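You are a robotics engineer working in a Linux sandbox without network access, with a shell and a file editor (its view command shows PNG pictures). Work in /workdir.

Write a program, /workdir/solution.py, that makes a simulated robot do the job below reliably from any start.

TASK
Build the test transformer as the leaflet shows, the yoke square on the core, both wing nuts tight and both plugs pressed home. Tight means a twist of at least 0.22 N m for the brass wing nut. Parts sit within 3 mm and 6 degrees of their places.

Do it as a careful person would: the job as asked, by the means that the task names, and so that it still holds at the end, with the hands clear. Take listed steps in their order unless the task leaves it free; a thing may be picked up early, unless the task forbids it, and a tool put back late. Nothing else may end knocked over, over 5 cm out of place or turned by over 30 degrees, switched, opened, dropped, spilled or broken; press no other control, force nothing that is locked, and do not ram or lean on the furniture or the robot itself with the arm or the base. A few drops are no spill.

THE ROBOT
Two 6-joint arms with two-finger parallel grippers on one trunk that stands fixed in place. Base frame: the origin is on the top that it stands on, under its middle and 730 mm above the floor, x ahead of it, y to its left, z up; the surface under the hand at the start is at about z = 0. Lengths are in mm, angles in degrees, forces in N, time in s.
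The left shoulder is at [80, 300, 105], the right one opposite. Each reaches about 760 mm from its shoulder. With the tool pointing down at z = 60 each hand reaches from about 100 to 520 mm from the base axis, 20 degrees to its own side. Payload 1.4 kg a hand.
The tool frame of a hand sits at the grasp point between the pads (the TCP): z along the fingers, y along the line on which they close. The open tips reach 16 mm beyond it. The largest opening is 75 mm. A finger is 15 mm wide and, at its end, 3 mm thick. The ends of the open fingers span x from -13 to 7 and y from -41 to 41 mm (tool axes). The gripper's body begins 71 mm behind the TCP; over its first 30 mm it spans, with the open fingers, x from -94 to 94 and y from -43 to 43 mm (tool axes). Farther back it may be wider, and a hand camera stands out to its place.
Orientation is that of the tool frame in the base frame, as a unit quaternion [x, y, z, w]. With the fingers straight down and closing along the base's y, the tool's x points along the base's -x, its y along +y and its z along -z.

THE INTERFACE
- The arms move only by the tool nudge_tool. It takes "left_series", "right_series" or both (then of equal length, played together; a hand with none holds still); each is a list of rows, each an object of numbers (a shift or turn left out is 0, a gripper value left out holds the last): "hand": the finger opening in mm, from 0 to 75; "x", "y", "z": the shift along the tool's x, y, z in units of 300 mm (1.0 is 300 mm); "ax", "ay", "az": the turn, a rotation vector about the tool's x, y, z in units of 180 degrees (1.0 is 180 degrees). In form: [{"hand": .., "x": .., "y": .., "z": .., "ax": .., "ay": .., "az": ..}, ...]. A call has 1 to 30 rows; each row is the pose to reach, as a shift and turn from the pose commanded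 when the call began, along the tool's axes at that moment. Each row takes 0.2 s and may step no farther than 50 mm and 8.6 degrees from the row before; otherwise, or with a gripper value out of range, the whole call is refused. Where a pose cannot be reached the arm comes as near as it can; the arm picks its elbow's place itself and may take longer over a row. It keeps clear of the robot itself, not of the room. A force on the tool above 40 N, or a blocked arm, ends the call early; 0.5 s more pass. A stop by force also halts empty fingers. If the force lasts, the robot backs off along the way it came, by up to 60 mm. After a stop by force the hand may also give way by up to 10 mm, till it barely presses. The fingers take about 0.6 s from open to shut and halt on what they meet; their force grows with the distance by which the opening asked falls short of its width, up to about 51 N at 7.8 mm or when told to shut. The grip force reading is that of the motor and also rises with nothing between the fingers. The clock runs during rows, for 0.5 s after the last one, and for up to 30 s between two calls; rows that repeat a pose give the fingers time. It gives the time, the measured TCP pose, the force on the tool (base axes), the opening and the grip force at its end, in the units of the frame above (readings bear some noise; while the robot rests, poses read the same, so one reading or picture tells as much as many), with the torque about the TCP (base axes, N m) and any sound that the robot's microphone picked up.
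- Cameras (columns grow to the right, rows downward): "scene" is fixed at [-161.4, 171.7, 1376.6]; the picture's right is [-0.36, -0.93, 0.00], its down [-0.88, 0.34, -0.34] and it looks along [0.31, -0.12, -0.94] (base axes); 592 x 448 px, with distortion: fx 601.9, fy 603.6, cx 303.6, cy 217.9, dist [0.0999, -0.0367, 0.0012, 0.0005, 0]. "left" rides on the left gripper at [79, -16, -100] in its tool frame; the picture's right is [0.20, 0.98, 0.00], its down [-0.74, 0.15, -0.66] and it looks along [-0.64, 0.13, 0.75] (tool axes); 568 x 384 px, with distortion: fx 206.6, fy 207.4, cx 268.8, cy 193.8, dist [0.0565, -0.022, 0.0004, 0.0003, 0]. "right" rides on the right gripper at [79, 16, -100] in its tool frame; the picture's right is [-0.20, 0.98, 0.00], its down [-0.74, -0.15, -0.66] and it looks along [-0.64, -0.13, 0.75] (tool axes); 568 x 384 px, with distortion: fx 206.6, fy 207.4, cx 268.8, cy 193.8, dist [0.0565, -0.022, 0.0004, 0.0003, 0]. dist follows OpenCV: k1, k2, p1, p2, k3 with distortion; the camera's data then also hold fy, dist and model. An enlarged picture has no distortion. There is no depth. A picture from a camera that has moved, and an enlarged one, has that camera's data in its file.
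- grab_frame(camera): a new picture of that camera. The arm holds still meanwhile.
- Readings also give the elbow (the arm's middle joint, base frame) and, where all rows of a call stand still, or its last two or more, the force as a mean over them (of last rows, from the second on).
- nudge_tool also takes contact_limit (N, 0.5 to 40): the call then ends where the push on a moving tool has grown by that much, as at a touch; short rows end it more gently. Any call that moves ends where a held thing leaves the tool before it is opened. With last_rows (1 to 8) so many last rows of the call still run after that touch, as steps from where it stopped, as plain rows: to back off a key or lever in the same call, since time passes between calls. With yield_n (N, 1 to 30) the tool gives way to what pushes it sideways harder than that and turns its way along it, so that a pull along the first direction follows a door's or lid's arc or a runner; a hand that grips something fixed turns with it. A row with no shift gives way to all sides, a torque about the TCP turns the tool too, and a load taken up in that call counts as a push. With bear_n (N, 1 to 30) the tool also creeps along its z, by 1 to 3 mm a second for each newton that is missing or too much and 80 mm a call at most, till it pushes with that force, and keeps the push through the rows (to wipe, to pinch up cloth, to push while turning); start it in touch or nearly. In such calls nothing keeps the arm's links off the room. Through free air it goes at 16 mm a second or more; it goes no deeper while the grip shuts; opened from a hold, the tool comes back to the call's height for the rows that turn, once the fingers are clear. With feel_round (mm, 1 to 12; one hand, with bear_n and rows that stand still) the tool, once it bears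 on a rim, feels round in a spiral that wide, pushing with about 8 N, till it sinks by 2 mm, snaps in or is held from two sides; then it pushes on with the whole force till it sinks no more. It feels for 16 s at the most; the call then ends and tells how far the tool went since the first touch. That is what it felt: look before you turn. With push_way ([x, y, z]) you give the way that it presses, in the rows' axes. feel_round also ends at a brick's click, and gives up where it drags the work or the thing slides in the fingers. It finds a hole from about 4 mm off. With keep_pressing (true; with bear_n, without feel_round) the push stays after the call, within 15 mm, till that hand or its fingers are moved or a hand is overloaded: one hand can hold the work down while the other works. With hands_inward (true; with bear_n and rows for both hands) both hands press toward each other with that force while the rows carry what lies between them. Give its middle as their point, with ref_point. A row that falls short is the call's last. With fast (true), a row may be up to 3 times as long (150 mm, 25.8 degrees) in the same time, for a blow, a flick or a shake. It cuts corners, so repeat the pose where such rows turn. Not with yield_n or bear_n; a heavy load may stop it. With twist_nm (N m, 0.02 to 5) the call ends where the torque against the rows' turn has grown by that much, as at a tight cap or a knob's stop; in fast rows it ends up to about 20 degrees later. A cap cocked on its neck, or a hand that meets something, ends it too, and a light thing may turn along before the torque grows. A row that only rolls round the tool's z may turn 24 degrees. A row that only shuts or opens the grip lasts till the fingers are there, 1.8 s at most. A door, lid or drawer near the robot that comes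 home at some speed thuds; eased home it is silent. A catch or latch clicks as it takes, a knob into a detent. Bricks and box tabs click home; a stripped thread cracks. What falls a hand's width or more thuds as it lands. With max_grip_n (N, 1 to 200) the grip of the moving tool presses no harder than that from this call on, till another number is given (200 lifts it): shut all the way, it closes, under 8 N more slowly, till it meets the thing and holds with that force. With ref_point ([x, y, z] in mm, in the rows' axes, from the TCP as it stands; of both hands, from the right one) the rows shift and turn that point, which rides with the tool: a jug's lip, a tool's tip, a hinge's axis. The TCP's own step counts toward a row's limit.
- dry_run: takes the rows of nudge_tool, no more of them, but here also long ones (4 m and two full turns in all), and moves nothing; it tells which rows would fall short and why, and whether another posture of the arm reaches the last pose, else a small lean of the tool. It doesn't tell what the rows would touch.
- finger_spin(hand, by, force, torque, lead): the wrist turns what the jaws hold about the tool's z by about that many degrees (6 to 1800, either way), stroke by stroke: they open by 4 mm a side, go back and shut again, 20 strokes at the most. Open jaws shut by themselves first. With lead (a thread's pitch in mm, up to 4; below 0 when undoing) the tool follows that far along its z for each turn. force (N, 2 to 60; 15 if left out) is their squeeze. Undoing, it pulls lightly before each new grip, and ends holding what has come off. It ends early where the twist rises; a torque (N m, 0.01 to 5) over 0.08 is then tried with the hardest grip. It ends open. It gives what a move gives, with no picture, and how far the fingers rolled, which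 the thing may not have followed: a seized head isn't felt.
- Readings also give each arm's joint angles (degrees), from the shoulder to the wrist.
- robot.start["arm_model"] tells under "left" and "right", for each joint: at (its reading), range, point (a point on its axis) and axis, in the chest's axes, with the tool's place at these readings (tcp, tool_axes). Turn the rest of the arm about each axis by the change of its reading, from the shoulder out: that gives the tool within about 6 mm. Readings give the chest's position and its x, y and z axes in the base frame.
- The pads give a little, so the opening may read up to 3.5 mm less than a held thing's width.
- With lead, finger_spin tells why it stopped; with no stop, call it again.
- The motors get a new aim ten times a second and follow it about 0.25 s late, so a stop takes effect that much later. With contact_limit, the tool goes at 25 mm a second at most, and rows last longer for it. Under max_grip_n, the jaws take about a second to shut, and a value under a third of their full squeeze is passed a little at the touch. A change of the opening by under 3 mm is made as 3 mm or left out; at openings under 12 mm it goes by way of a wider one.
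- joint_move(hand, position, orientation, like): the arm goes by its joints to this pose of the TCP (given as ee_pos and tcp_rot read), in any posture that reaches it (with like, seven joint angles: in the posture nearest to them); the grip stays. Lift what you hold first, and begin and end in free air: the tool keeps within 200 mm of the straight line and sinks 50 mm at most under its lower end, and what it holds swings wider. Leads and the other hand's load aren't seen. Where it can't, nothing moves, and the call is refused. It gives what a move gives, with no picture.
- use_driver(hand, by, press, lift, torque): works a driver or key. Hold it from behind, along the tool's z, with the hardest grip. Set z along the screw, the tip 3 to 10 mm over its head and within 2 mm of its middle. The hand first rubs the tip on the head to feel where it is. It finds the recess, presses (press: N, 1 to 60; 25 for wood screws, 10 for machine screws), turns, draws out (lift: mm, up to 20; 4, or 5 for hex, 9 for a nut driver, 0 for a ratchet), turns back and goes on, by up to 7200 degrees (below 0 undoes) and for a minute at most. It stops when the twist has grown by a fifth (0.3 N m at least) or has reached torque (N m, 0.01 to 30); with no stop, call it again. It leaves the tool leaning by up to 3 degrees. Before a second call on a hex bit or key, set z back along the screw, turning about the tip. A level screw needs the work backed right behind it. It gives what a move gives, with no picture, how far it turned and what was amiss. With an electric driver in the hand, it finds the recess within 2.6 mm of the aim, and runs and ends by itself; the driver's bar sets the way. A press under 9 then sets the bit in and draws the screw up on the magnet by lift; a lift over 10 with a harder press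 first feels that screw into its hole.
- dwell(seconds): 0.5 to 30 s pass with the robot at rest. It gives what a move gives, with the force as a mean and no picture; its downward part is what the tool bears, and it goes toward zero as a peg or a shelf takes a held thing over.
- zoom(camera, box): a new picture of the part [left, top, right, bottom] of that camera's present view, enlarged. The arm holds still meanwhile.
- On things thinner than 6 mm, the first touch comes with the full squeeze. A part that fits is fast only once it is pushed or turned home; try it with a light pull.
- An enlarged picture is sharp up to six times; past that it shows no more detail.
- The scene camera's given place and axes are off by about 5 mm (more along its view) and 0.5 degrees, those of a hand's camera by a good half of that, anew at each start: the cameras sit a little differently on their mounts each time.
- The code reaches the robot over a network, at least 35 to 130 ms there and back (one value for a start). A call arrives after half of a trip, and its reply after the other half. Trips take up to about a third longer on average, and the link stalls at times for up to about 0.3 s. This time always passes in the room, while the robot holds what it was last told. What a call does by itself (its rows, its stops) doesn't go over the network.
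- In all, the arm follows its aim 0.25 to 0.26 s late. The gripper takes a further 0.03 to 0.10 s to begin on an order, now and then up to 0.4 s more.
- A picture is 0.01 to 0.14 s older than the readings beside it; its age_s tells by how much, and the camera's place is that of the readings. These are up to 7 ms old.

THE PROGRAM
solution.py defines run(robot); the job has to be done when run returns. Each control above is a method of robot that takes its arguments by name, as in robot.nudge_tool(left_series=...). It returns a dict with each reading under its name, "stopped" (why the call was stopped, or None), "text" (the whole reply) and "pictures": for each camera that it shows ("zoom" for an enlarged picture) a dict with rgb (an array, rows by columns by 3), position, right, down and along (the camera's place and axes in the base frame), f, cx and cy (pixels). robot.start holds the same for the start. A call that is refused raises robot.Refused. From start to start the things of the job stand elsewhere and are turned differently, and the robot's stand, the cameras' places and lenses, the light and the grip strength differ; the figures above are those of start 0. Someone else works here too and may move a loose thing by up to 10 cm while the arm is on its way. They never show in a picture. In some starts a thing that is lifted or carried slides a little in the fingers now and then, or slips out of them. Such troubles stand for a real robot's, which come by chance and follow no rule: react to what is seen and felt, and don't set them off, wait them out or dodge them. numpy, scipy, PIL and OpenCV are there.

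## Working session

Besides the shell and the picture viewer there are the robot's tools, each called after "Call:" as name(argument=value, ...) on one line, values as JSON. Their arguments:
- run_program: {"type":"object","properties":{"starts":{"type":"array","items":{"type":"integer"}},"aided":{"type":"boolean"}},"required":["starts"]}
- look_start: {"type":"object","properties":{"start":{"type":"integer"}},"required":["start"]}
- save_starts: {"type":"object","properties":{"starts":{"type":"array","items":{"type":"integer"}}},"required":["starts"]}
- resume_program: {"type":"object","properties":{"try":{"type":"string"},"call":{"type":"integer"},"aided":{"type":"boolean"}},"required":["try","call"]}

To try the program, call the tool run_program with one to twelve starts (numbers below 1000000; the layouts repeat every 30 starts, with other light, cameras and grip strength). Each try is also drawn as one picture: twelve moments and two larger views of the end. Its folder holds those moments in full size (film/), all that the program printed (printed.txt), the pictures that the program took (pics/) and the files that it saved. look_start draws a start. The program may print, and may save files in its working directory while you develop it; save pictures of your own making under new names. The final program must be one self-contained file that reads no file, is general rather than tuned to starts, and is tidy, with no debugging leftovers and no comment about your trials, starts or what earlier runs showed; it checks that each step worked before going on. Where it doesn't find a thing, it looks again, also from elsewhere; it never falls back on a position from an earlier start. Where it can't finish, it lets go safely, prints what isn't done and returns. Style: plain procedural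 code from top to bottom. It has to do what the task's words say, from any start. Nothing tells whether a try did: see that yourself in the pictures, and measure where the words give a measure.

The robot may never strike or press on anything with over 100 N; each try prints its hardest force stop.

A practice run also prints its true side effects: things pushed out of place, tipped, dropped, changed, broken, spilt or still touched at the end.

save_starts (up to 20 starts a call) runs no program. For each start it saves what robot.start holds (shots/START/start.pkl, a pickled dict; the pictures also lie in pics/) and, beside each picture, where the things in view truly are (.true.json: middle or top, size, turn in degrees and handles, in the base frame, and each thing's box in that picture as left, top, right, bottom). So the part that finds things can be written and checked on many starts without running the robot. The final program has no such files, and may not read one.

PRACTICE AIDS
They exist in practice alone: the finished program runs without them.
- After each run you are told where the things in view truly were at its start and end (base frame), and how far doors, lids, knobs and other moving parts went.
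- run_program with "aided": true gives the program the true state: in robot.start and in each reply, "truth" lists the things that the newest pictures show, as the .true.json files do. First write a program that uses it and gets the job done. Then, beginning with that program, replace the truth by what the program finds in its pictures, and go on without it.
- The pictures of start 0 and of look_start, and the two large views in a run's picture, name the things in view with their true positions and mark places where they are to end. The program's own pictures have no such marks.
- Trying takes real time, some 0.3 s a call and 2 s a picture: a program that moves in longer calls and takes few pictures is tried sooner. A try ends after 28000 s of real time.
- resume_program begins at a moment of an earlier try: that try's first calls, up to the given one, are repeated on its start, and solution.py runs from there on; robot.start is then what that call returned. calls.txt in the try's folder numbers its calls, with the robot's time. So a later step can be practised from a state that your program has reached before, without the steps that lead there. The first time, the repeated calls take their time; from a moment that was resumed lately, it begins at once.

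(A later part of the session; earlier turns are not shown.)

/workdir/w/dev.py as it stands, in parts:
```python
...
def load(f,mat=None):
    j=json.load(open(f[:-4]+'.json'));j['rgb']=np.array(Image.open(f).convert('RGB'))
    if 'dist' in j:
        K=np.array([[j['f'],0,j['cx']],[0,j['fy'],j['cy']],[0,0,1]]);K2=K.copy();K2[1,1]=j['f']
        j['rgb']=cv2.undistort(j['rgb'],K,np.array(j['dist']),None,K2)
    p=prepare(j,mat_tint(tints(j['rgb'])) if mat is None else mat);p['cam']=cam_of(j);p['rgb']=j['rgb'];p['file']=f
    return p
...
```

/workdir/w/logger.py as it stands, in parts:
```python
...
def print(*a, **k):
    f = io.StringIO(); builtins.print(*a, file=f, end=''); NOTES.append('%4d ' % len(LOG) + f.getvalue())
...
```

```bash
cd /workdir && cat src/65_find.py src/80_nuts.py
```

```text
# ---------------------------------------------------------------- finding the stand and the parts

# All things on the board, the large ones first, since they are then ruled out in the search for the small.
KINDS = {"stand": "stand", "red coil": "red coil", "blue coil": "blue coil", "plate": "plate", "bar": "bar",
         "plate rack": "plate rack", "bar rack": "bar rack", "yoke": "yoke", "holder": "holder",
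         "left spacer": "spacer", "right spacer": "spacer", "lamp plug": "lamp plug",
         "bridging plug": "bridging plug", "left nut": "nut", "right nut": "nut"}
LOOSE = [name for name in KINDS if name not in ("stand", "plate rack", "bar rack", "holder")]
PERIODS = {"spacer": 90, "red coil": 360, "blue coil": 360}  # the turns after which parts look the same; else 180
SMALL = ("nut", "lamp plug", "bridging plug")


def begin(robot):
    S.clear()
    S.update(robot=robot, errors=np.zeros(39), stand=EYE, sightings=[], headroom=180, done=[], left={}, right={})
    S["parts"] = {name: {"kind": kind, "shape": SHAPES[kind], "pose": None, "seat": None, "last": None,
                         "refuted": [], "bad grips": []} for name, kind in KINDS.items()}
    note_readings(robot.start)
    for side in SIDES:
        arm, lens = S[side], robot.start["pictures"][side]
        mount = inv(arm["reading"]) @ camera_pose(lens)
        arm.update({"aim": arm["joints"], "opening": arm["width"], "holds": None, "grip": None, "lens": lens,
                    "droop": np.zeros(6), "adrift": False, "read mount": mount, "mount": mount,
                    "mat": mat_tint(tints(lens["rgb"]))})


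def spot_stand():
    """Finds the stand roughly with the scene camera. The arms make way if they hide it."""
    lens, shape = S["robot"].start["pictures"]["scene"], SHAPES["stand"]
    area = np.array([(150, -290), (520, 290)])
    points = apply(inv(camera_pose(lens)), block(*area.T, (0, 0)))
    best, seen = 0.45, None
    for outward in (None, 0, 40, -30):
        for side, s in zip(SIDES, (1, -1)):
            if outward is not None:
                raised = np.r_[S[side]["joints"][0], PARKED[side][1:]]
                play(side, rows_along([S[side]["joints"], raised, PARKED[side] + (s * outward, 0, 0, 0, 0, 0)]))
        shot = S["robot"].zoom(camera="scene", box=box_around(lens, points))["pictures"]["zoom"]
        picture, camera = prepare(shot, mat_tint(tints(shot["rgb"]))), camera_pose(shot)
        depths = depth_map(picture, [])
        found = sorted(guesses(shape, [(EYE, range(-30, 31, 10))], picture, camera, depths, area), key=lambda g: -g[0])
        for _, pose, step in found[:4]:
            fit = match(shape, inv(camera) @ pose, picture, [], planar_doubt(shape, pose, step, step, 15, 1, 1, 5), 0.7, depths)
            note("spot", fit)
            if fit["worth"] > best:
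                best, seen = fit["worth"], camera @ fit["pose"]
        if best > 0.62:
            break
    if seen is not None:
        S["errors"][36:] = *seen[:2, 3], bearing(seen[:2, 0])
        S["error doubt"] = spread(*ARM_DOUBT, *ARM_DOUBT, 14, 14, 2)
        S["parts"]["stand"].update(seat=EYE, pose=stand_pose())
    return seen is not None


def find_fingertips(side):
    """Corrects the camera's place on the hand by the open fingertips."""
    arm = S[side]
    back, half = inv(arm["read mount"]), arm["width"] / 2
    pictures = [enlarge(side, apply(back, block((-10, 8), (y - 5, y + 5), (0, 20)))) for y in (-half, half)]
    doubt = carry(arm["read mount"]) @ spread(3, 3, 5, 0.1, 0.1, 0.1) @ carry(arm["read mount"]).T
    tips = tips_model(arm["width"])
    fits = [refine(tips, shift(x, y, z) @ back, pictures, [], doubt, (30, 22, 15, 10, 6, 4, 3), back)
            for x in (-3.5, 0, 3.5) for y in (-3, 0, 3) for z in (-8, 0, 8)]
    best = max(fits, key=lambda fit: fit["met"])
    print("tips", side, round(best["met"], 2), (best["pose"] @ inv(back))[:3, 3].round(1))
    if best["met"] > 0.72:
        arm["mount"] = inv(best["pose"])
    return best["met"] > 0.72


def see_stand(side, about=(0, 0, 70), radius=130):
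    """Looks at the stand from where the hand is, and calibrates by it. Tells whether it showed."""
    picture = enlarge(side, around(apply(inv(camera_at(side)) @ stand_pose(), about), radius))
    doubt = 2 * sight_doubt(side, picture["joints"], stand_pose())
    fit = match(S["parts"]["stand"]["shape"], inv(camera_of(picture)) @ stand_pose(), picture,
                screens_for(picture, ["stand"]), doubt, 0.7)
    note("stand", fit)
    if fit["met"] < 0.58 or fit["count"] < 40:
        return False
    doubt = np.linalg.inv(fit["information"] + 1e-3 * np.eye(6))
    S["sightings"].append((side, picture["joints"], fit["pose"] @ inv(S["stand"]), doubt, None))
    calibrate()
    return True


def follow_stand(side):
    """Looks whether the stand has been moved, with all that is on it, and notes that."""
    built = {name: part for name, part in S["parts"].items() if part["seat"] is not None}
    middle, shape = apply(stand_pose(), (-10, 0, 50)), built["stand"]["shape"]
    if not (park(other_side(side)) and go_and_see(side, middle, (300, 260, 230), unit(np.array((6, 0, -8))))):
        return
    picture = enlarge(side, around(apply(inv(camera_at(side)), middle), 190))
    camera, screens, fits = camera_of(picture), screens_for(picture, built), []
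    found = guesses(shape, [(EYE, range(-40, 41, 10))], picture, camera, depth_map(picture, screens), board_area(60))
    for _, pose, step in [(1, stand_pose(), 6), *sorted(found, key=lambda guess: -guess[0])[:4]]:
        for unsure in (step, 2):
            mounted = [(part["shape"], inv(camera) @ pose @ part["seat"], 0.7) for part in built.values()
                       if part["shape"] is not shape]
            fit = match(shape, inv(camera) @ pose, picture, screens + mounted,
                        planar_doubt(shape, pose, unsure, unsure, 2, 0.6, 0.6, unsure / 2), 0.7)
            pose = level(camera @ fit["pose"], 0)
        fits.append((fit["met"] * min(1, fit["count"] / 100), pose))
    met, pose = max(fits, key=lambda entry: entry[0])
    note("FOLLOW STAND", met, miss_of(pose, stand_pose()))
    if met > 0.65 and (np.array(apart(pose, stand_pose())) > (3.5, 1.5)).any():
        S["stand"] = inv(board_pose()) @ pose
        for part in built.values():
            part["pose"] = pose @ part["seat"]


def calibrate_arm(side):
    """Shows the stand to a hand's camera from several sides."""
    inward, tips, count = (-1 if side == "left" else 1), False, 0
    for way in ((7, 0, -7), (4, 4 * inward, -8), (0, 7 * inward, -7), (6, 3 * inward, -6), (2, 0, -9)):
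        if (count < 3 or not tips) and go_and_see(side, apply(stand_pose(), (-10, 0, 60)), (260, 230, 200), unit(np.array(way))):
            tips = tips or find_fingertips(side)
            count += see_stand(side, (-10, 0, 60), 150)
    return tips and count >= 2


def board_area(margin=0.0):
    return board_pose()[:2, 3] + np.array([(-150 - margin, -445 - margin), (185, 445 + margin)])


def over_mat(pose):
    low, high = board_area(-20)
    return ((low < pose[:2, 3]) & (pose[:2, 3] < high)).all()


def overlaps(name, pose):
    """Whether a part at this pose would lie deep inside a thing that is known."""
    others = things_around("holder" if "plug" in name else None)[1:]
    return gap(held_balls(S["parts"][name]["shape"], EYE), pose, others) < -4.5


def pins_show(shape, pose, picture, screens):
    """How much speaks for a plug's pins being where this pose has them; 0 if they would be hidden."""
    points = apply(pose, [(0, y, -z) for y in (-9.5, 9.5) for z in np.linspace(3, 14, 12)])
    points -= 2.2 * unit(points)
    pixels = to_pixels(picture, points)
    seen = in_picture(picture, pixels) & ~hidden(points, [(shape, pose, -0.2), *screens])
    return np.mean(seen * (look_up(paint_map(picture, "brass"), pixels, 2) - 0.3))


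def search(name, pictures, usual=True, starts=(), floor=MAT):
    """Looks for a part at these poses and all over the pictures, and notes where it lies if it is there."""
    part, found, tried, fits = S["parts"][name], [], [], []
    shape, small = part["shape"], part["kind"] in SMALL
    ways = rests(part["kind"])[:1 + small + (part["kind"] == "nut") if usual else None]
    ways, part["pose"] = [(shift(0, 0, floor - MAT) @ rest, turns) for rest, turns in ways], None
    for picture in pictures:
        screens = screens_for(picture, ["stand"] * (floor > MAT))
        view = picture, screens, depth_map(picture, screens)
        found += [(*guess, view) for guess in guesses(shape, ways, picture, camera_of(picture), view[2], board_area(55 * small))]
    found.sort(key=lambda guess: -guess[0])
    for score, pose, step, (picture, screens, depths) in [(2, pose, 4.0, view) for pose in starts] + found:
        if len(tried) == 10 or score < max(0.35, 0.7 * found[0][0] if found else 0):
            break
        if any(seen is picture and apart(pose, other)[0] < 15 and apart(pose, other)[1] < 25 for seen, other in tried):
            continue
        tried.append((picture, pose))
        doubt = planar_doubt(shape, pose, step, step, 3, 1 + 5 * small, 1 + 5 * small, 7)
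        both = [match(shape, inv(camera_of(picture)) @ pose, picture, screens, doubt, 0.8, depths)]
        if name == "bridging plug":
            both.append(judge(dict(both[0], pose=both[0]["pose"] @ shift(0, 0, 26) @ turn("y", 180)), shape, picture, depths))
        for fit in both:
            pose, worth = camera_of(picture) @ fit["pose"], fit["worth"] * min(1, fit["seen"] + 0.15)
            if worth > 0.56 and (score == 2 or not overlaps(name, pose)):
                worth += 0.7 * pins_show(shape, fit["pose"], picture, screens) if "plug" in name else 0
                worth *= 0.8 ** sum(norm(pose[:3, 3] - place) < 15 for place in part["refuted"])
                fits.append((worth, fit, picture))
    note("search " + name, max(fits, key=lambda entry: entry[0])[1] if fits else None)
    if fits:
        note_pose(name, *max(fits, key=lambda entry: entry[0])[1:])
    return bool(fits)


def note_pose(name, fit, picture):
    """Notes where a part was seen. One that lies level on the mat or its rack also calibrates the arm."""
    part, pose = S["parts"][name], camera_of(picture) @ fit["pose"]
    height = rests(part["kind"])[0][0][2, 3]
    sure = part["kind"] not in SMALL and fit["worth"] > 0.75 and fit["seen"] > 0.7
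    if sure and abs(pose[2, 3] - height) < 5 and apart(pose, level(pose, height))[1] < 3:
        doubt = np.linalg.inv(fit["information"] + 1e-3 * np.eye(6)) + spread(0, 0, 0.5, 0.2, 0.2, 0)
        S["sightings"].append((picture["side"], picture["joints"], fit["pose"], doubt, height))
        calibrate()
    part["pose"] = pose = camera_of(picture) @ fit["pose"]
    if name + " rack" in S["parts"] and S["parts"][name + " rack"]["pose"] is None and abs(pose[2, 3] - MAT - 12) < 5:
        S["parts"][name + " rack"]["pose"] = level(pose, MAT)


def survey(side, places, distances=(290, 250, 215)):
    """Pictures of these places on the board."""
    pictures = []
    for x, y in places:
        target = apply(board_pose(), (x, y, MAT))
        if go_and_see(side, target, distances):
            pictures.append(enlarge(side, apply(inv(camera_at(side)), target + block((-100, 100), (-125, 125), (0, 0)))))
    return pictures


def at_rest(kind, pose):
    """The pose in which a part would rest that was seen like this, or None if it is near none."""
    middle = SHAPES[kind]["corners"].mean(0)
    for rest, _ in rests(kind):
        spin = pose[:3, :3] @ rest[:3, :3].T
        near = turn("z", bearing((spin[0, 0] + spin[1, 1], spin[1, 0] - spin[0, 1]))) @ rest
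        miss = apply(pose, middle) - apply(near, middle)
        if abs(miss[2]) < 4 and apart(pose, near)[1] < (11 if kind == "nut" else 6):
            return shift(*miss[:2]) @ near
    return None


def frame_part(side, shape, pose, margin):
    """An enlarged picture of a model at this pose."""
    corners = shape["corners"]
    return enlarge(side, apply(inv(camera_at(side)) @ pose, corners + margin * np.sign(corners - corners.mean(0))))


def see_part(side, name, unsure=4.0):
    """Looks at a loose part from where the hand is. Tells whether it is still about where it was."""
    part = S["parts"][name]
    shape, rest = part["shape"], at_rest(part["kind"], part["pose"])
    pose, tilt = (part["pose"], 5) if rest is None else (rest, 1)
    if unsure > 3 and part["kind"] in SMALL:
        return search(name, [frame_part(side, shape, pose, 12 + 2 * unsure)], False, [pose])
    picture = frame_part(side, shape, pose, 4 + 2 * unsure)
    doubt = planar_doubt(shape, pose, unsure, unsure, 3 if rest is None else 1.5, tilt, tilt, 1 + unsure)
    fit = match(shape, inv(camera_of(picture)) @ pose, picture, screens_for(picture, [name]), doubt, 0.8)
    note("see " + name, fit)
    if fit["worth"] > 0.56:
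        note_pose(name, fit, picture)
    return fit["worth"] > 0.56


def near_side(pose):
    return "left" if pose[1, 3] > stand_pose()[1, 3] else "right"


def over_stand(pose):
    return (np.abs(apply(inv(stand_pose()), pose[:3, 3])[:2]) < (60, 115)).all()


def look_round(usual=True, aside=0):
    """Pictures the whole board, and finds all that is loose on it anew."""
    pictures = []
    for side, s in zip(SIDES, (1, -1)):
        park(other_side(side))
        places = ((-50, 130), (95, 130), (95, 270), (95, 390), (-50, 390), (-50, 270))
        pictures += survey(side, [(x - aside, s * (y - aside)) for x, y in places])
    park("right")
    loose = [name for name, part in S["parts"].items() if part["seat"] is None and "rack" not in name]
    for name in loose:
        S["parts"][name]["pose"] = None
    for name in loose:
        if not search(name, pictures) and not usual:
            search(name, pictures, False)


def grip_doubt(side, scale):
    """How a held part may have slid and swung between the pads."""
    lever = carry(inv(S[side]["grip"]) @ shift(0, 0, 8))
    return lever @ spread(scale, 0.7, scale, 1.0, 2 * scale, 1.0) @ lever.T


def note_grip(side, grip, slack=1.0):
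    """Notes how a part was seen in the hand, but for what the pads would not let it do."""
    arm, pad = S[side], shift(0, 0, 8)
    most = np.array([99, slack, 99, 2.5 * slack, 180, 2.5 * slack])
    slip = np.clip(to_six(inv(pad) @ grip @ arm["taken at"] @ pad), -most, most)
    arm["grip"] = pad @ from_six(slip) @ inv(arm["taken at"] @ pad)


def see_held(side, unsure=2.0):
    """Looks how the part sits in the hand. Tells whether it is there."""
    arm = S[side]
    shape, back = S["parts"][arm["holds"]]["shape"], inv(arm["mount"])
    picture = frame_part(side, shape, tool_at(side) @ arm["grip"], 4 + 2 * unsure)
    screens = [(hand_model(round(picture["width"])), back, 1.5)]
    for scale in (unsure, 3 * unsure):
        fit = match(shape, back @ arm["grip"], picture, screens, grip_doubt(side, scale), 0.75)
        note("held " + arm["holds"], fit)
        if fit["worth"] > 0.55 or (fit["met"] > 0.68 and fit["worth"] > 0.4):
            print("   moved in hand", to_six(shift(0, 0, -8) @ arm["mount"] @ fit["pose"] @ inv(arm["grip"]) @ shift(0, 0, 8)).round(1))
            note_grip(side, arm["mount"] @ fit["pose"])
            return True
    return False


def note(what, fit=None, *more):
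    if isinstance(fit, dict): print("%6.1f %s met %.2f like %.2f seen %.2f n %d" % (S.get("time", 0), what, fit["met"], fit["like"], fit["seen"], fit["count"]))
    else: print("%6.1f" % S.get("time", 0), what, *([] if fit is None else [fit]), *more)


# ---------------------------------------------------------------- the wing nuts

NUT_CLEAR, NUT_GRIP = 52, 30.5  # the openings for passing round the wings and for a light grip on them
TIGHT, FIRM = 0.36, 0.43  # the readings of the twist that count and that are aimed at; they hold up to 0.1 N m of friction


def see_nut(side, name, near, unsure=4.0):
    """Looks for a nut on the stud near this pose. Notes its height and how its wings stand, and gives its pose."""
    part, (_, y, z) = S["parts"][name], apply(inv(stand_pose()), near[:3, 3])
    shape, y = part["shape"], 90 * np.sign(y)
    picture = enlarge(side, around(apply(inv(camera_at(side)) @ stand_pose(), (0, y, z)), 38))
    back, screens = inv(camera_of(picture)), screens_for(picture, [name])
    depths, grid = depth_map(picture, screens), np.mgrid[-1:2, -1:2, -3:4].reshape(3, -1).T * (1.5, 1.5, unsure / 2)
    found = []
    for angle in HALF:
        poses = back @ scatter(stand_pose() @ shift(0, y, z) @ turn("z", angle), np.c_[grid, 0 * grid])
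        like = likeness(shape, poses, picture, depths)[0]
        found.append((like.max(), poses[like.argmax()]))
    found.sort(key=lambda guess: -guess[0])
    fit = max((match(shape, pose, picture, screens, spread(1, 1, 1.5, 2, 2, 7), 0.75, depths) for _, pose in found[:3]),
              key=lambda fit: fit["worth"])
    note("nut on stud", fit)
    seen = inv(back @ stand_pose()) @ fit["pose"]
    print("   nut at", seen[:3, 3], "axis", seen[:3, 2], "yaw %.0f" % bearing(seen[:2, 0]))
    part["pose"] = stand_pose() @ shift(0, y, seen[2, 3]) @ turn("z", bearing(seen[:2, 0])) if fit["worth"] > 0.5 else None
    return None if part["pose"] is None else stand_pose() @ seen


def wing_grip(side, nut, roll, spare=1.5):
    """The most upright tool pose at this roll that has the wings' tips of a nut between the pads."""
    outward = bearing(nut[:3, 3] - SHOULDER[side][:3, 3])
    tilts = np.array([turn("z", outward) @ turn("y", -tilt) @ turn("z", roll) @ DOWN for tilt in range(41)])
    tools = shift(*nut[:3, 3] + (0, 0, 13.5)) @ tilts @ shift(1, 0, -10)
    return tools[np.argmax(joints_for(side, shift(0, 0, 4) @ tools)[:, 3] < limits(side)[1][3] - spare)]


def wing_roll(side, nut, low):
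    """The roll, from low to half a turn above it, at which the fingers close along the wings."""
    return low + (bearing(nut[:2, 0]) - bearing(nut[:3, 3] - SHOULDER[side][:3, 3]) - low) % 180


def roll_of(side, nut):
    """The roll at which the hand now is round a nut."""
    return wrap(bearing(-tool_at(side)[:2, 0]) - bearing(nut[:3, 3] - SHOULDER[side][:3, 3]))


def rolling(side, nut, first, last):
    """Joint angles that roll the hand round a nut."""
    rolls = np.linspace(first, last, int(abs(last - first) / 20) + 2)
    return [joints_for(side, wing_grip(side, nut, roll)) for roll in rolls]


def stroke(side, nut, roll):
    """Turns a nut by up to half a turn in a light grip, which slips once it bears, and rolls back.

    Gives the roll at which its wings should then stand, or None if the grip is known to have slipped.
    """
    last = max(roll - 184, -94)
    turning, back = rolling(side, nut, roll, last), rolling(side, nut, last, last + 184)
    path = [turning[0]] * 3 + turning + [turning[-1]] * 2 + back + [back[-1]]
    gripping = len(turning) + 3
    openings = [NUT_CLEAR] + [NUT_GRIP] * gripping + [NUT_CLEAR] * (len(path) - gripping - 1)
    loads = [np.array([0, 0, -1.0, 0, 0, -0.05]) * (3 <= k < gripping) for k in range(len(path))]
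    if play(side, path, openings, loads, fast=True):
        open_to(side, NUT_CLEAR)
        return None
    return last + 180


def tighten(side, nut, roll):
    """Twists a nut on by up to 50 degrees in the hardest grip. Gives the twist that it withstood, in N m."""
    arm = S[side]
    play(side, [joints_for(side, wing_grip(side, nut, roll, 5.0))] * 6, [NUT_CLEAR] * 3 + [0] * 3)
    first, force, angle, twists, most = tool_at(side), arm["force"], 0.0, [0.0], 0.0
    axis = shift(*apply(first, (-1, 0, 10)))
    while angle < 50 and most < FIRM and twists[-1] > most - 0.15:
        angle += 8 if twists[-1] < 0.22 else 3.5
        if not 30 < arm["width"] < 38 or play(side, [joints_for(side, axis @ turn("z", -angle) @ inv(axis) @ first)] * 3):
            break
        if norm((arm["force"] - force)[:2]) > 12:  # the hand shoves the stand
            note("SHOVES", arm["force"], force)
            break
        twists.append(arm["twist"])
        most = max(most, np.mean(twists[-2:]))
        note("twist", angle, "turned %.2f" % miss_of(tool_at(side), first)[5], arm["twist"], arm["width"], arm["force"], "leeway %.1f" % leeway(side, arm["joints"]))
    play(side, [arm["joints"]] * 3, [arm["opening"], NUT_CLEAR, NUT_CLEAR])
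    return most


def screw_down(name):
    """Runs a nut down its stud and tightens it. Tells whether it is tight."""
    part = S["parts"][name]
    side, nut, due, twist, bears = near_side(part["pose"]), part["pose"], None, 0.0, False
    park(other_side(side))
    if not travel(side, joints_for(side, wing_grip(side, shift(0, 0, 26) @ nut, wing_roll(side, nut, -70))), NUT_CLEAR):
        return False
    for count in range(32):
        before, nut = nut, see_nut(side, name, nut)
        if nut is None:
            rise(side, 20)
            nut = see_nut(side, name, before, 8.0)
        if nut is None:
            break
        roll, here = wing_roll(side, nut, -70), roll_of(side, nut)
        if tips_height(tool_at(side)) > nut[2, 3] + 16:
            play(side, rolling(side, shift(0, 0, 24) @ nut, here, roll), NUT_CLEAR, fast=True)
            glide(side, wing_grip(side, nut, roll))
        elif abs(here - roll) > 12:
            play(side, rolling(side, nut, here, roll), NUT_CLEAR, fast=True)
        overdue = count % 8 == 7 and nut[2, 3] < 154.5
        if bears or overdue or (due is not None and abs(wrap(roll - due, 180)) > 25):
            snap("tighten " + name)
            twist, due = tighten(side, nut, roll), None
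            bears = twist > 0.16
            if twist > TIGHT:
                break
        else:
            due = stroke(side, nut, roll)
            bears = due is None
    rise(side, 30)
    nut = None if nut is None else see_nut(side, name, nut)
    return nut is not None and nut[2, 3] < 156.5 and twist > TIGHT


# ---------------------------------------------------------------- the plugs

HOME = shift(-36.1, 0, 50)  # a plug that is pressed home, in its coil's frame
SHOULDERS = {"bridging plug": 26, "lamp plug": 18}  # the heights at which the fingertips press
STRADDLE = 17  # the opening that has a fingertip on each side of the lamp


def lean_on(side, tool, point, before, force):
    """Lets a point of the tool, which stays over this pose, press down with a force that was another before."""
    joints = joints_for(side, shift(0, 0, (tool_at(side) - tool)[2, 3]) @ tool)
    return play(side, [joints] * 3, loads=[downward((before + force) / 2), downward(force), downward(force)], point=point)


def push_in(side, eye, base, seat, place):
    """Pushes the held plug into its sockets far enough to stand there. Tells whether it does."""
    arm, before, height = S[side], 2.0, np.inf
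    tool, point = place @ inv(arm["grip"]), arm["grip"][:3, 3]
    for force in (4, 8, 12, 17, 22):
        stopped, before = lean_on(side, tool, point, before, force), force
        place = None if stopped else compare(side, eye, base, seat)
        if place is None:
            break
        height = (held_pose(side) - place)[2, 3]
        print("   pushed in", force, miss_of(held_pose(side), place), arm["force"], "read", (tool_at(side) - tool)[2, 3].round(1))
        if height < (0 if force < 12 else 2):
            break
    if not stopped:
        lean_on(side, tool, point, before, 0)
    return height < 4


def pressing_tool(side, name):
    """The pose at which both fingertips rest on top of a plug, with the hand as clear of the rest as may be."""
    plug = S["parts"][name]["pose"]
    top = apply(plug, (0, 0, SHOULDERS[name]))
    heading = wrap(bearing(plug[:2, 0]), 180)
    tools = np.array([shift(*top) @ pointing(heading, tilt) @ shift(-5, 0, -15) for tilt in range(6, 46, 3)])
    things = things_around(name)
    costs = strain(side, tools, (-8, 25)) + np.arange(len(tools)) * 0.3
    costs += 8 - np.min([gaps(hand_balls(side, STRADDLE), shift(0, 0, rise) @ tools, things, 8) for rise in (-6, 0, 15)], axis=0)
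    return tools[costs.argmin()]


def press_home(eye, name, coil):
    """Presses a plug with the fingertips, harder each time, till it is heard and seen to be home. Tells whether it is."""
    part = S["parts"][name]
    side = near_side(S["parts"][coil]["pose"])
    seen, before, snapped = inspect(eye, name, coil), np.inf, False
    for force in (24, 33, 42, 55):
        if seen is None or norm((seen - HOME)[:2, 3]) > 2.5 or seen[2, 2] < 0.99:
            return False
        print("   plug stands", miss_of(nearest_alike(name, seen, HOME), HOME))
        park(other_side(side))
        if not travel(side, joints_for(side, shift(0, 0, 22) @ pressing_tool(side, name)), STRADDLE):
            return False
        see_part(side, name, 2.0)
        snap("press " + name)
        tool, last = pressing_tool(side, name), 0.0
        glide(side, tool, 8)
        for step in np.linspace(0, force, int(force / 6) + 2)[1:]:
            stopped, last = lean_on(side, tool, (5, 0, 15), last, step), step
            print("   press %.0f" % step, miss_of(tool_at(side), tool), S[side]["force"])
            if stopped or S["snapped"]:
                break
        snapped = snapped or S["snapped"]
        if not stopped:
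            lean_on(side, tool, (5, 0, 15), last, 0)
        rise(side, 24)
        seen = inspect(side, name, coil)
        if seen is not None:
            proud = (seen - HOME)[2, 3]
            print("   proud", proud)
            if (proud < 2.0 if snapped else proud < 0.8 and before - proud < 0.4):
                return True
            before = proud
    return seen is not None and before < (3.0 if snapped else 1.5)
```

```bash
cd /workdir && sed -n '/^ *7[0-9] /,$p' runs/015_start1/notes.txt | cut -c1-190 | head -90
```

```text
  70    at part [-0.3   0.28 -0.28 -0.21  0.15  0.19] 0.3
  71    closed right spacer 46.8 of 48
  73  137.6 held right spacer met 0.68 like 0.93 seen 0.97 n 331
  73    moved in hand [ 0.1 -0.1 -0.7  0.3  0.2  0.1]
  75  142.8 held right spacer met 0.82 like 0.82 seen 0.96 n 329
  75    moved in hand [-0.1 -0.   0.1 -0.  -0.1  0.1]
  75 SNAP over right spacer t 142.8
  76  142.8 stand met 0.77 like 0.60 seen 0.74 n 396
  77  142.8 pair right spacer met 0.97 like 0.85 seen 0.93 n 174
  77  142.8 pair stand met 0.80 like 0.61 seen 0.63 n 396
  77    dab 0 miss [ 1.84  1.88 79.19  0.59 -0.2   0.16] height 79.4 entry 66
  79  146.1 pair right spacer met 0.91 like 0.80 seen 0.85 n 155
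  79  146.1 pair stand met 0.83 like 0.62 seen 0.66 n 375
  79    dab 1 miss [ 2.96  1.69 65.63  0.68 -0.69  0.06] height 66.4 entry 66
  81  148.7 pair right spacer met 0.81 like 0.85 seen 0.60 n 112
  81  148.7 pair stand met 0.83 like 0.60 seen 0.73 n 379
  81    dab 2 miss [-0.01 -0.42 55.54 -0.53  0.68  0.73] height 55.9 entry 66
  82    borne 1.5 [-1.97 -1.08  0.44  0.04  0.17 -0.  ]
  86  155.9 pair right spacer met 0.89 like 0.88 seen 0.49 n 115
  86  155.9 pair stand met 0.85 like 0.55 seen 0.75 n 405
  86    sits? right spacer [ 0.31  0.38  0.01  0.07 -0.06 -0.41]
  86  155.9 DONE right spacer
  86 SNAP plan red coil t 155.9
  86    sits? red coil [ 37.79 146.35 -52.25  -0.08   0.04 -57.26]
  86  155.9 PLAN red coil left False tilt 5 > 5 width 56 to [323.96 172.94  10.  ]
  89  182.9 see red coil met 0.03 like -0.00 seen 1.00 n 398
  89  182.9 WENT WRONG pick red coil
  91  187.3 search red coil met 0.93 like 0.85 seen 0.75 n 109
  91 SNAP plan red coil t 187.3
  91    sits? red coil [ -49.42  120.47   -2.27 -174.5   -43.12   -0.4 ]
  91  187.3 PLAN red coil left False tilt 60 > 30 width 56 to [240.97 199.23  38.  ]
  93  209.5 see red coil met 0.84 like 0.55 seen 0.40 n 136
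  95  211.6 see red coil met 0.57 like 0.21 seen 0.99 n 341
  96    at part [-10.75   0.2   -5.48   0.29  -1.92   0.91] 12.1
  97    closed red coil 61.0 of 56
 101  218.9 see red coil met 0.80 like 0.64 seen 0.39 n 107
 101  218.9 WENT WRONG pick red coil
 101 SNAP plan red coil t 218.9
 101    sits? red coil [ -50.54  120.6    -2.1  -175.09  -39.91    0.47]
 101  218.9 PLAN red coil left False tilt 60 > 30 width 56 to [240.97 199.23  38.  ]
 103  250.6 see red coil met 0.81 like 0.65 seen 0.40 n 136
 105  252.7 see red coil met 0.49 like 0.25 seen 1.00 n 299
 106    at part [-14.04   0.16  -3.29  -0.06  -2.73   0.37] 13.8
 107    closed red coil 61.0 of 56
 111  260.8 see red coil met 0.84 like 0.63 seen 0.35 n 105
 111  260.8 WENT WRONG pick red coil
 111 SNAP plan red coil t 260.8
 111    sits? red coil [ -49.03  122.72   -1.96 -176.36  -33.92    0.36]
 111  260.8 PLAN red coil left False tilt 60 > 30 width 56 to [240.97 199.23  38.  ]
 113  297.0 see red coil met 0.81 like 0.68 seen 0.96 n 254
 115  299.3 see red coil met 0.60 like 0.65 seen 1.00 n 352
 116    at part [ 8.04 -2.91 -3.4   0.36  2.25  1.47] 8.7
 117    closed red coil 55.2 of 56
 119  304.4 held red coil met 0.52 like 0.80 seen 0.92 n 252
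 119    moved in hand [ 0.6  0.2  1.6 -1.  -0.5 -1.8]
 121  310.0 held red coil met 0.77 like 0.79 seen 0.93 n 249
 121    moved in hand [-0.3 -0.3 -0.  -0.4  0.5 -0.3]
 122    borne 4.0 [-0.51  1.03  3.05 -0.09  0.05  0.17]
 125 SNAP plan red coil t 316.9
 125    sits? red coil [-112.71  159.95  -24.     69.74   68.56  -68.56]
 125  316.9 PLAN red coil right True tilt 45 > 45 width 56 to [353.67  39.28  62.  ]
 128  327.6 see red coil met 0.58 like 0.60 seen 1.00 n 463
 128  327.6 WENT WRONG pick red coil
 131  337.4 search red coil
 133  339.5 search red coil
 135  341.8 search red coil
 161  376.4 search red coil
 161  376.4 search red coil
 161  376.4 search blue coil met 0.82 like 0.78 seen 1.00 n 248
 161  376.4 search plate met 0.93 like 0.86 seen 1.00 n 204
 161  376.4 search bar met 1.00 like 0.86 seen 0.99 n 184
 161  376.4 search yoke met 1.00 like 0.81 seen 0.98 n 122
 161  376.4 search holder met 0.99 like 0.89 seen 1.00 n 158
 161  376.4 search lamp plug met 0.63 like 0.77 seen 1.00 n 57
 161  376.4 search bridging plug met 0.73 like 0.76 seen 1.00 n 60
 161  376.4 search left nut met 0.94 like 0.74 seen 1.00 n 49
 161  376.4 search right nut met 0.75 like 0.87 seen 1.00 n 61
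 187  443.1 search red coil
 187  443.1 search red coil
 187  443.1 search blue coil met 0.88 like 0.83 seen 1.00 n 206
 187  443.1 search plate met 0.89 like 0.86 seen 1.00 n 214
 187  443.1 search bar met 1.00 like 0.86 seen 0.62 n 110
 187  443.1 search yoke met 0.98 like 0.77 seen 0.81 n 84
 187  443.1 search holder met 0.99 like 0.89 seen 0.73 n 136
 187  443.1 search lamp plug met 0.51 like 0.82 seen 1.00 n 80
 187  443.1 search bridging plug met 0.82 like 0.80 seen 0.98 n 38
 187  443.1 search left nut met 0.93 like 0.70 seen 1.00 n 42
 187  443.1 search right nut met 0.85 like 0.84 seen 1.00 n 52
 187 Not done: red coil, blue coil, plate, yoke, bar, left nut, right nut, bridging plug, lamp plug
 187 SNAP end t 443.1
```

```bash
cd /workdir && cat w/rp.py w/show.py w/logger.py && sed -n '1,40p' runs/015_start1/notes.txt | cut -c1-150
```

```text
import sys; sys.path.insert(0,'/workdir/w')
import dev
from dev import *
import types
def state(run,call):
    """the latest snapshot at or before call"""
    ks=sorted(int(f.split('_')[-1][:-4]) for f in glob.glob(f'/workdir/runs/{run}/state_*.pkl'));k=max(x for x in ks if x<=call)
    S.clear();S.update(pickle.load(open(f'/workdir/runs/{run}/state_{k}.pkl','rb')))
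    for p in S['parts'].values(): p['shape']=SHAPES[p['kind']]
    S.setdefault('stand',EYE)
    for s in SIDES: S[s].setdefault('adrift',False)
    return k
_L={}
def log(run):
    if run not in _L: _L[run]=pickle.load(open(f'/workdir/runs/{run}/log.pkl','rb'))
    return _L[run]
def shot(run,call):
    L=log(run);Z=[i+1 for i,e in enumerate(L) if e['name']=='zoom'];k=next(k for k,z in enumerate(Z) if z>=call);call=Z[k]
    f=sorted(glob.glob(f'/workdir/runs/{run}/pics/*zoom.png'),key=lambda f:int(f.split('/')[-1].split('_')[0]))[k];s=dict(L[call-1]['pics']['zoom'],rgb=np.array(Image.open(f).convert('RGB')))
    last=[e['reply'] for e in L[:call] if 'left_ee_pos' in e['reply']]
    if last and 'left' in S: note_readings(last[-1])
    return s,L[call-1]['args']['camera']
def feed(run,call):
    """the next zoom gives this picture"""
    s,side=shot(run,call);S['robot']=types.SimpleNamespace(zoom=lambda **k:dict(pictures=dict(zoom=s)));return s,side
FITS=[]
_match=dev.match
def spy(shape,pose,picture,screens,*a,**k):
    f=_match(shape,pose,picture,screens,*a,**k);FITS.append((shape,f,picture,screens,pose));return f
dev.match=spy
def draw(fits,s,scale=1):
    im=cv2.resize(s['rgb'],None,fx=scale,fy=scale,interpolation=cv2.INTER_CUBIC).copy()
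    for shape,f,pic,screens,_ in fits:
        e=seen_edges(shape,f['pose'],pic,screens,gap=4,most=3000)
        if not len(e): continue
        px,n=project_edges(e,f['pose'],pic);pl,cl=find_steps(pic,px,n,2)
        for u,o in zip(px,np.abs(pl).min(1)<1): cv2.circle(im,tuple(((u+.5)*scale*8-4).astype(int)),7,(0,255,0) if o else (255,0,255),-1,cv2.LINE_AA,3)
    return im
import sys,glob,pickle
from PIL import Image,ImageDraw
cols=int(sys.argv[1]);ims=[]
for a in sys.argv[2:]:
    if not a.lstrip('-').isdigit():
        run='runs/'+a;L=pickle.load(open(run+'/log.pkl','rb'));fs=sorted(glob.glob(run+'/pics/*zoom.png'),key=lambda f:int(f.split('/')[-1].split('_')[0]));Z=[i+1 for i,e in enumerate(L) if e['name']=='zoom'];name=a;continue
    i=int(a);k=i if i<0 else next(k for k,z in enumerate(Z) if z>=i)
    w=1278//cols;h=w*384//568
    im=Image.open(fs[k]).convert('RGB').resize((w,h));ImageDraw.Draw(im).text((3,3),name+' '+str(Z[k]),fill=(255,0,255));ims.append(im)
S=Image.new('RGB',(w*cols,h*((len(ims)+cols-1)//cols)))
for k,im in enumerate(ims): S.paste(im,(k%cols*w,k//cols*h))
S.save('/workdir/w/a.png')


# ---- development logging
import pickle, time, types, traceback, builtins, io
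LOG = []
NOTES = []
def print(*a, **k):
    f = io.StringIO(); builtins.print(*a, file=f, end=''); NOTES.append('%4d ' % len(LOG) + f.getvalue())
def logged(robot):
    out = types.SimpleNamespace(start=robot.start, Refused=robot.Refused)
    def wrap_(name):
        def f(**k):
            t = time.time(); c = time.process_time()
            r = getattr(robot, name)(**k)
            LOG.append(dict(name=name, args=k, reply={a: b for a, b in r.items() if a != 'pictures'},
                            pics={c: {a: b for a, b in p.items() if a != 'rgb'} for c, p in r.get('pictures', {}).items()},
                            real=time.time() - t, cpu=c, aim={s: S[s].get('aim') for s in SIDES if s in S}))
            if 'heard' in r.get('text', ''): print('HEARD', r['text'][r['text'].index('heard'):][:40].split('\n')[0])
            return r
        return f
    for n in ('nudge_tool', 'zoom', 'grab_frame', 'dwell', 'joint_move', 'dry_run', 'finger_spin'):
        setattr(out, n, wrap_(n))
    return out
def snap(tag):
    st = {k: v for k, v in S.items() if k != 'robot'}
    st['parts'] = {n: {k: v for k, v in p.items() if k != 'shape'} for n, p in S['parts'].items()}
    pickle.dump(st, open('state_%d.pkl' % len(LOG), 'wb')); print('SNAP', tag, 't', S['time'])
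def save_log():
    pickle.dump(LOG, open('log.pkl', 'wb')); open('notes.txt', 'w').write('\n'.join(NOTES) + '\n')
np.set_printoptions(precision=2, suppress=True, linewidth=170)
   1    0.0 spot met 0.19 like 0.21 seen 1.00 n 421
   1    0.0 spot met 0.18 like 0.18 seen 1.00 n 410
   1    0.0 spot met 0.87 like 0.63 seen 1.00 n 399
   1    0.0 spot met 0.21 like 0.22 seen 1.00 n 422
   4 tips left 0.93 [ 0.3  0.1 -1.4]
   5    4.1 stand met 0.90 like 0.59 seen 0.98 n 550
   7    7.0 stand met 0.87 like 0.68 seen 0.85 n 567
   9   10.0 stand met 0.87 like 0.62 seen 0.46 n 489
  13 tips right 0.87 [-0.5  0.3  1.9]
  14   18.3 stand met 0.87 like 0.64 seen 1.00 n 583
  16   21.2 stand met 0.85 like 0.66 seen 0.84 n 567
  18   24.3 stand met 0.86 like 0.58 seen 0.74 n 506
  45   66.0 search red coil met 0.97 like 0.91 seen 0.76 n 218
  45   66.0 search blue coil met 0.79 like 0.79 seen 0.95 n 191
  45   66.0 search plate met 0.91 like 0.85 seen 1.00 n 203
  45   66.0 search bar met 1.00 like 0.89 seen 1.00 n 198
  45   66.0 search yoke met 1.00 like 0.81 seen 0.97 n 130
  45   66.0 search holder met 0.94 like 0.89 seen 1.00 n 160
  45   66.0 search left spacer met 0.94 like 0.88 seen 1.00 n 157
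  45   66.0 search right spacer met 0.93 like 0.84 seen 1.00 n 121
  45   66.0 search lamp plug met 0.72 like 0.84 seen 1.00 n 89
  45   66.0 search bridging plug met 0.79 like 0.74 seen 1.00 n 42
  45   66.0 search left nut met 0.83 like 0.81 seen 1.00 n 53
  45   66.0 search right nut met 0.80 like 0.79 seen 1.00 n 46
  45 SNAP plan left spacer t 66.0
  45    sits? left spacer [-87.76 148.55 -44.55  -0.03  -0.18  36.28]
  45   66.0 PLAN left spacer left True tilt 15 > 15 width 48 to [352.73  39.31  54.  ]
  47   99.7 see left spacer met 1.00 like 0.89 seen 1.00 n 291
  49  101.8 see left spacer met 0.83 like 0.93 seen 1.00 n 369
  50    at part [ 0.4  -0.28  0.64  0.05  0.11 -0.07] -0.7
  51    closed left spacer 46.8 of 48
  53  106.6 held left spacer met 0.74 like 0.94 seen 0.96 n 333
  53    moved in hand [-0.2  0.1 -0.6 -0.4 -0.5 -0.1]
  55  111.2 held left spacer met 0.73 like 0.84 seen 0.96 n 333
  55    moved in hand [ 0.   0.   0.1 -0.1  0.4 -0. ]
  55 SNAP over left spacer t 111.2
  56  111.2 stand met 0.82 like 0.59 seen 0.75 n 389
  57  111.2 pair left spacer met 0.98 like 0.90 seen 0.91 n 175
  57  111.2 pair stand met 0.83 like 0.58 seen 0.65 n 386
  57    dab 0 miss [-0.83 -0.7  78.57  0.54 -0.01 -0.08] height 78.8 entry 66
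```

```bash
cd /workdir && cat > w/tr.py <<'E'
import sys,pickle
L=pickle.load(open('/workdir/runs/%s/log.pkl'%sys.argv[1],'rb'));key=sys.argv[2];a,b=int(sys.argv[3]),int(sys.argv[4]);last=None
for i,e in enumerate(L[a-1:b],a):
    t=e['reply'].get('truth')
    if not t: continue
    if len(sys.argv)>5: print(t[:2]);break
    s=[{k:v for k,v in x.items() if k not in('box','name','size','handles') } for x in t if key in str(x.get('name'))]
    s=str([list(x.values()) for x in s])
    if s!=last and s!='[]': print(i,e['name'],s[:230])
    last=s if s!='[]' else last
E
python3 w/tr.py 015_start1 x 80 130 1 | cut -c1-900; python3 w/tr.py 015_start1 'red coil' 1 190; python3 w/show.py 3 015_start1 89 91 93 95 101 115 119 128 131
```

```text
[{'name': 'fibre spacer', 'centre': [345.0, 42.0, 58.0], 'size': [48.0, 48.0, 8.0], 'yaw': -90.0, 'tilt': 0, 'foot_top_z': [54.0, 62.0]}, {'name': 'red coil', 'centre': [381.0, 199.0, 35.0], 'size': [56.0, 72.0, 50.0], 'yaw': -147.0, 'tilt': 0, 'foot_top_z': [10.0, 60.0]}]
1 zoom [[[381.0, 199.0, 35.0], -147.0, 0, [10.0, 60.0]]]
88 nudge_tool [[[311.0, 175.0, 35.0], -150.0, 0, [10.0, 60.0]]]
89 zoom [[[292.0, 169.0, 35.0], -150.0, 0, [10.0, 60.0]]]
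96 nudge_tool [[[292.0, 169.0, 35.0], -151.0, 0, [10.0, 60.0]]]
97 nudge_tool [[[293.0, 168.0, 35.0], -152.0, 0, [10.0, 60.0]]]
99 nudge_tool [[[293.0, 169.0, 35.0], -152.0, 0, [10.0, 60.0]]]
100 nudge_tool [[[292.0, 169.0, 35.0], -152.0, 0, [10.0, 60.0]]]
106 nudge_tool [[[294.0, 170.0, 37.0], -152.0, 5, [10.0, 65.0]]]
107 nudge_tool [[[295.0, 170.0, 35.0], -156.0, 1, [10.0, 61.0]]]
109 nudge_tool [[[294.0, 171.0, 35.0], -156.0, 0, [10.0, 60.0]]]
116 nudge_tool [[[295.0, 172.0, 35.0], -158.0, 0, [10.0, 60.0]]]
117 nudge_tool [[[295.0, 172.0, 36.0], -158.0, 1, [10.0, 61.0]]]
118 nudge_tool [[[295.0, 173.0, 80.0], -158.0, 2, [54.0, 106.0]]]
120 nudge_tool [[[223.0, 177.0, 94.0], -152.0, 90, [66.0, 122.0]]]
122 nudge_tool [[[223.0, 177.0, 38.0], 113.0, 91, [10.0, 67.0]]]
123 nudge_tool [[[223.0, 177.0, 38.0], 108.0, 91, [10.0, 67.0]]]
124 nudge_tool [[[224.0, 177.0, 38.0], 162.0, 90, [10.0, 66.0]]]
```

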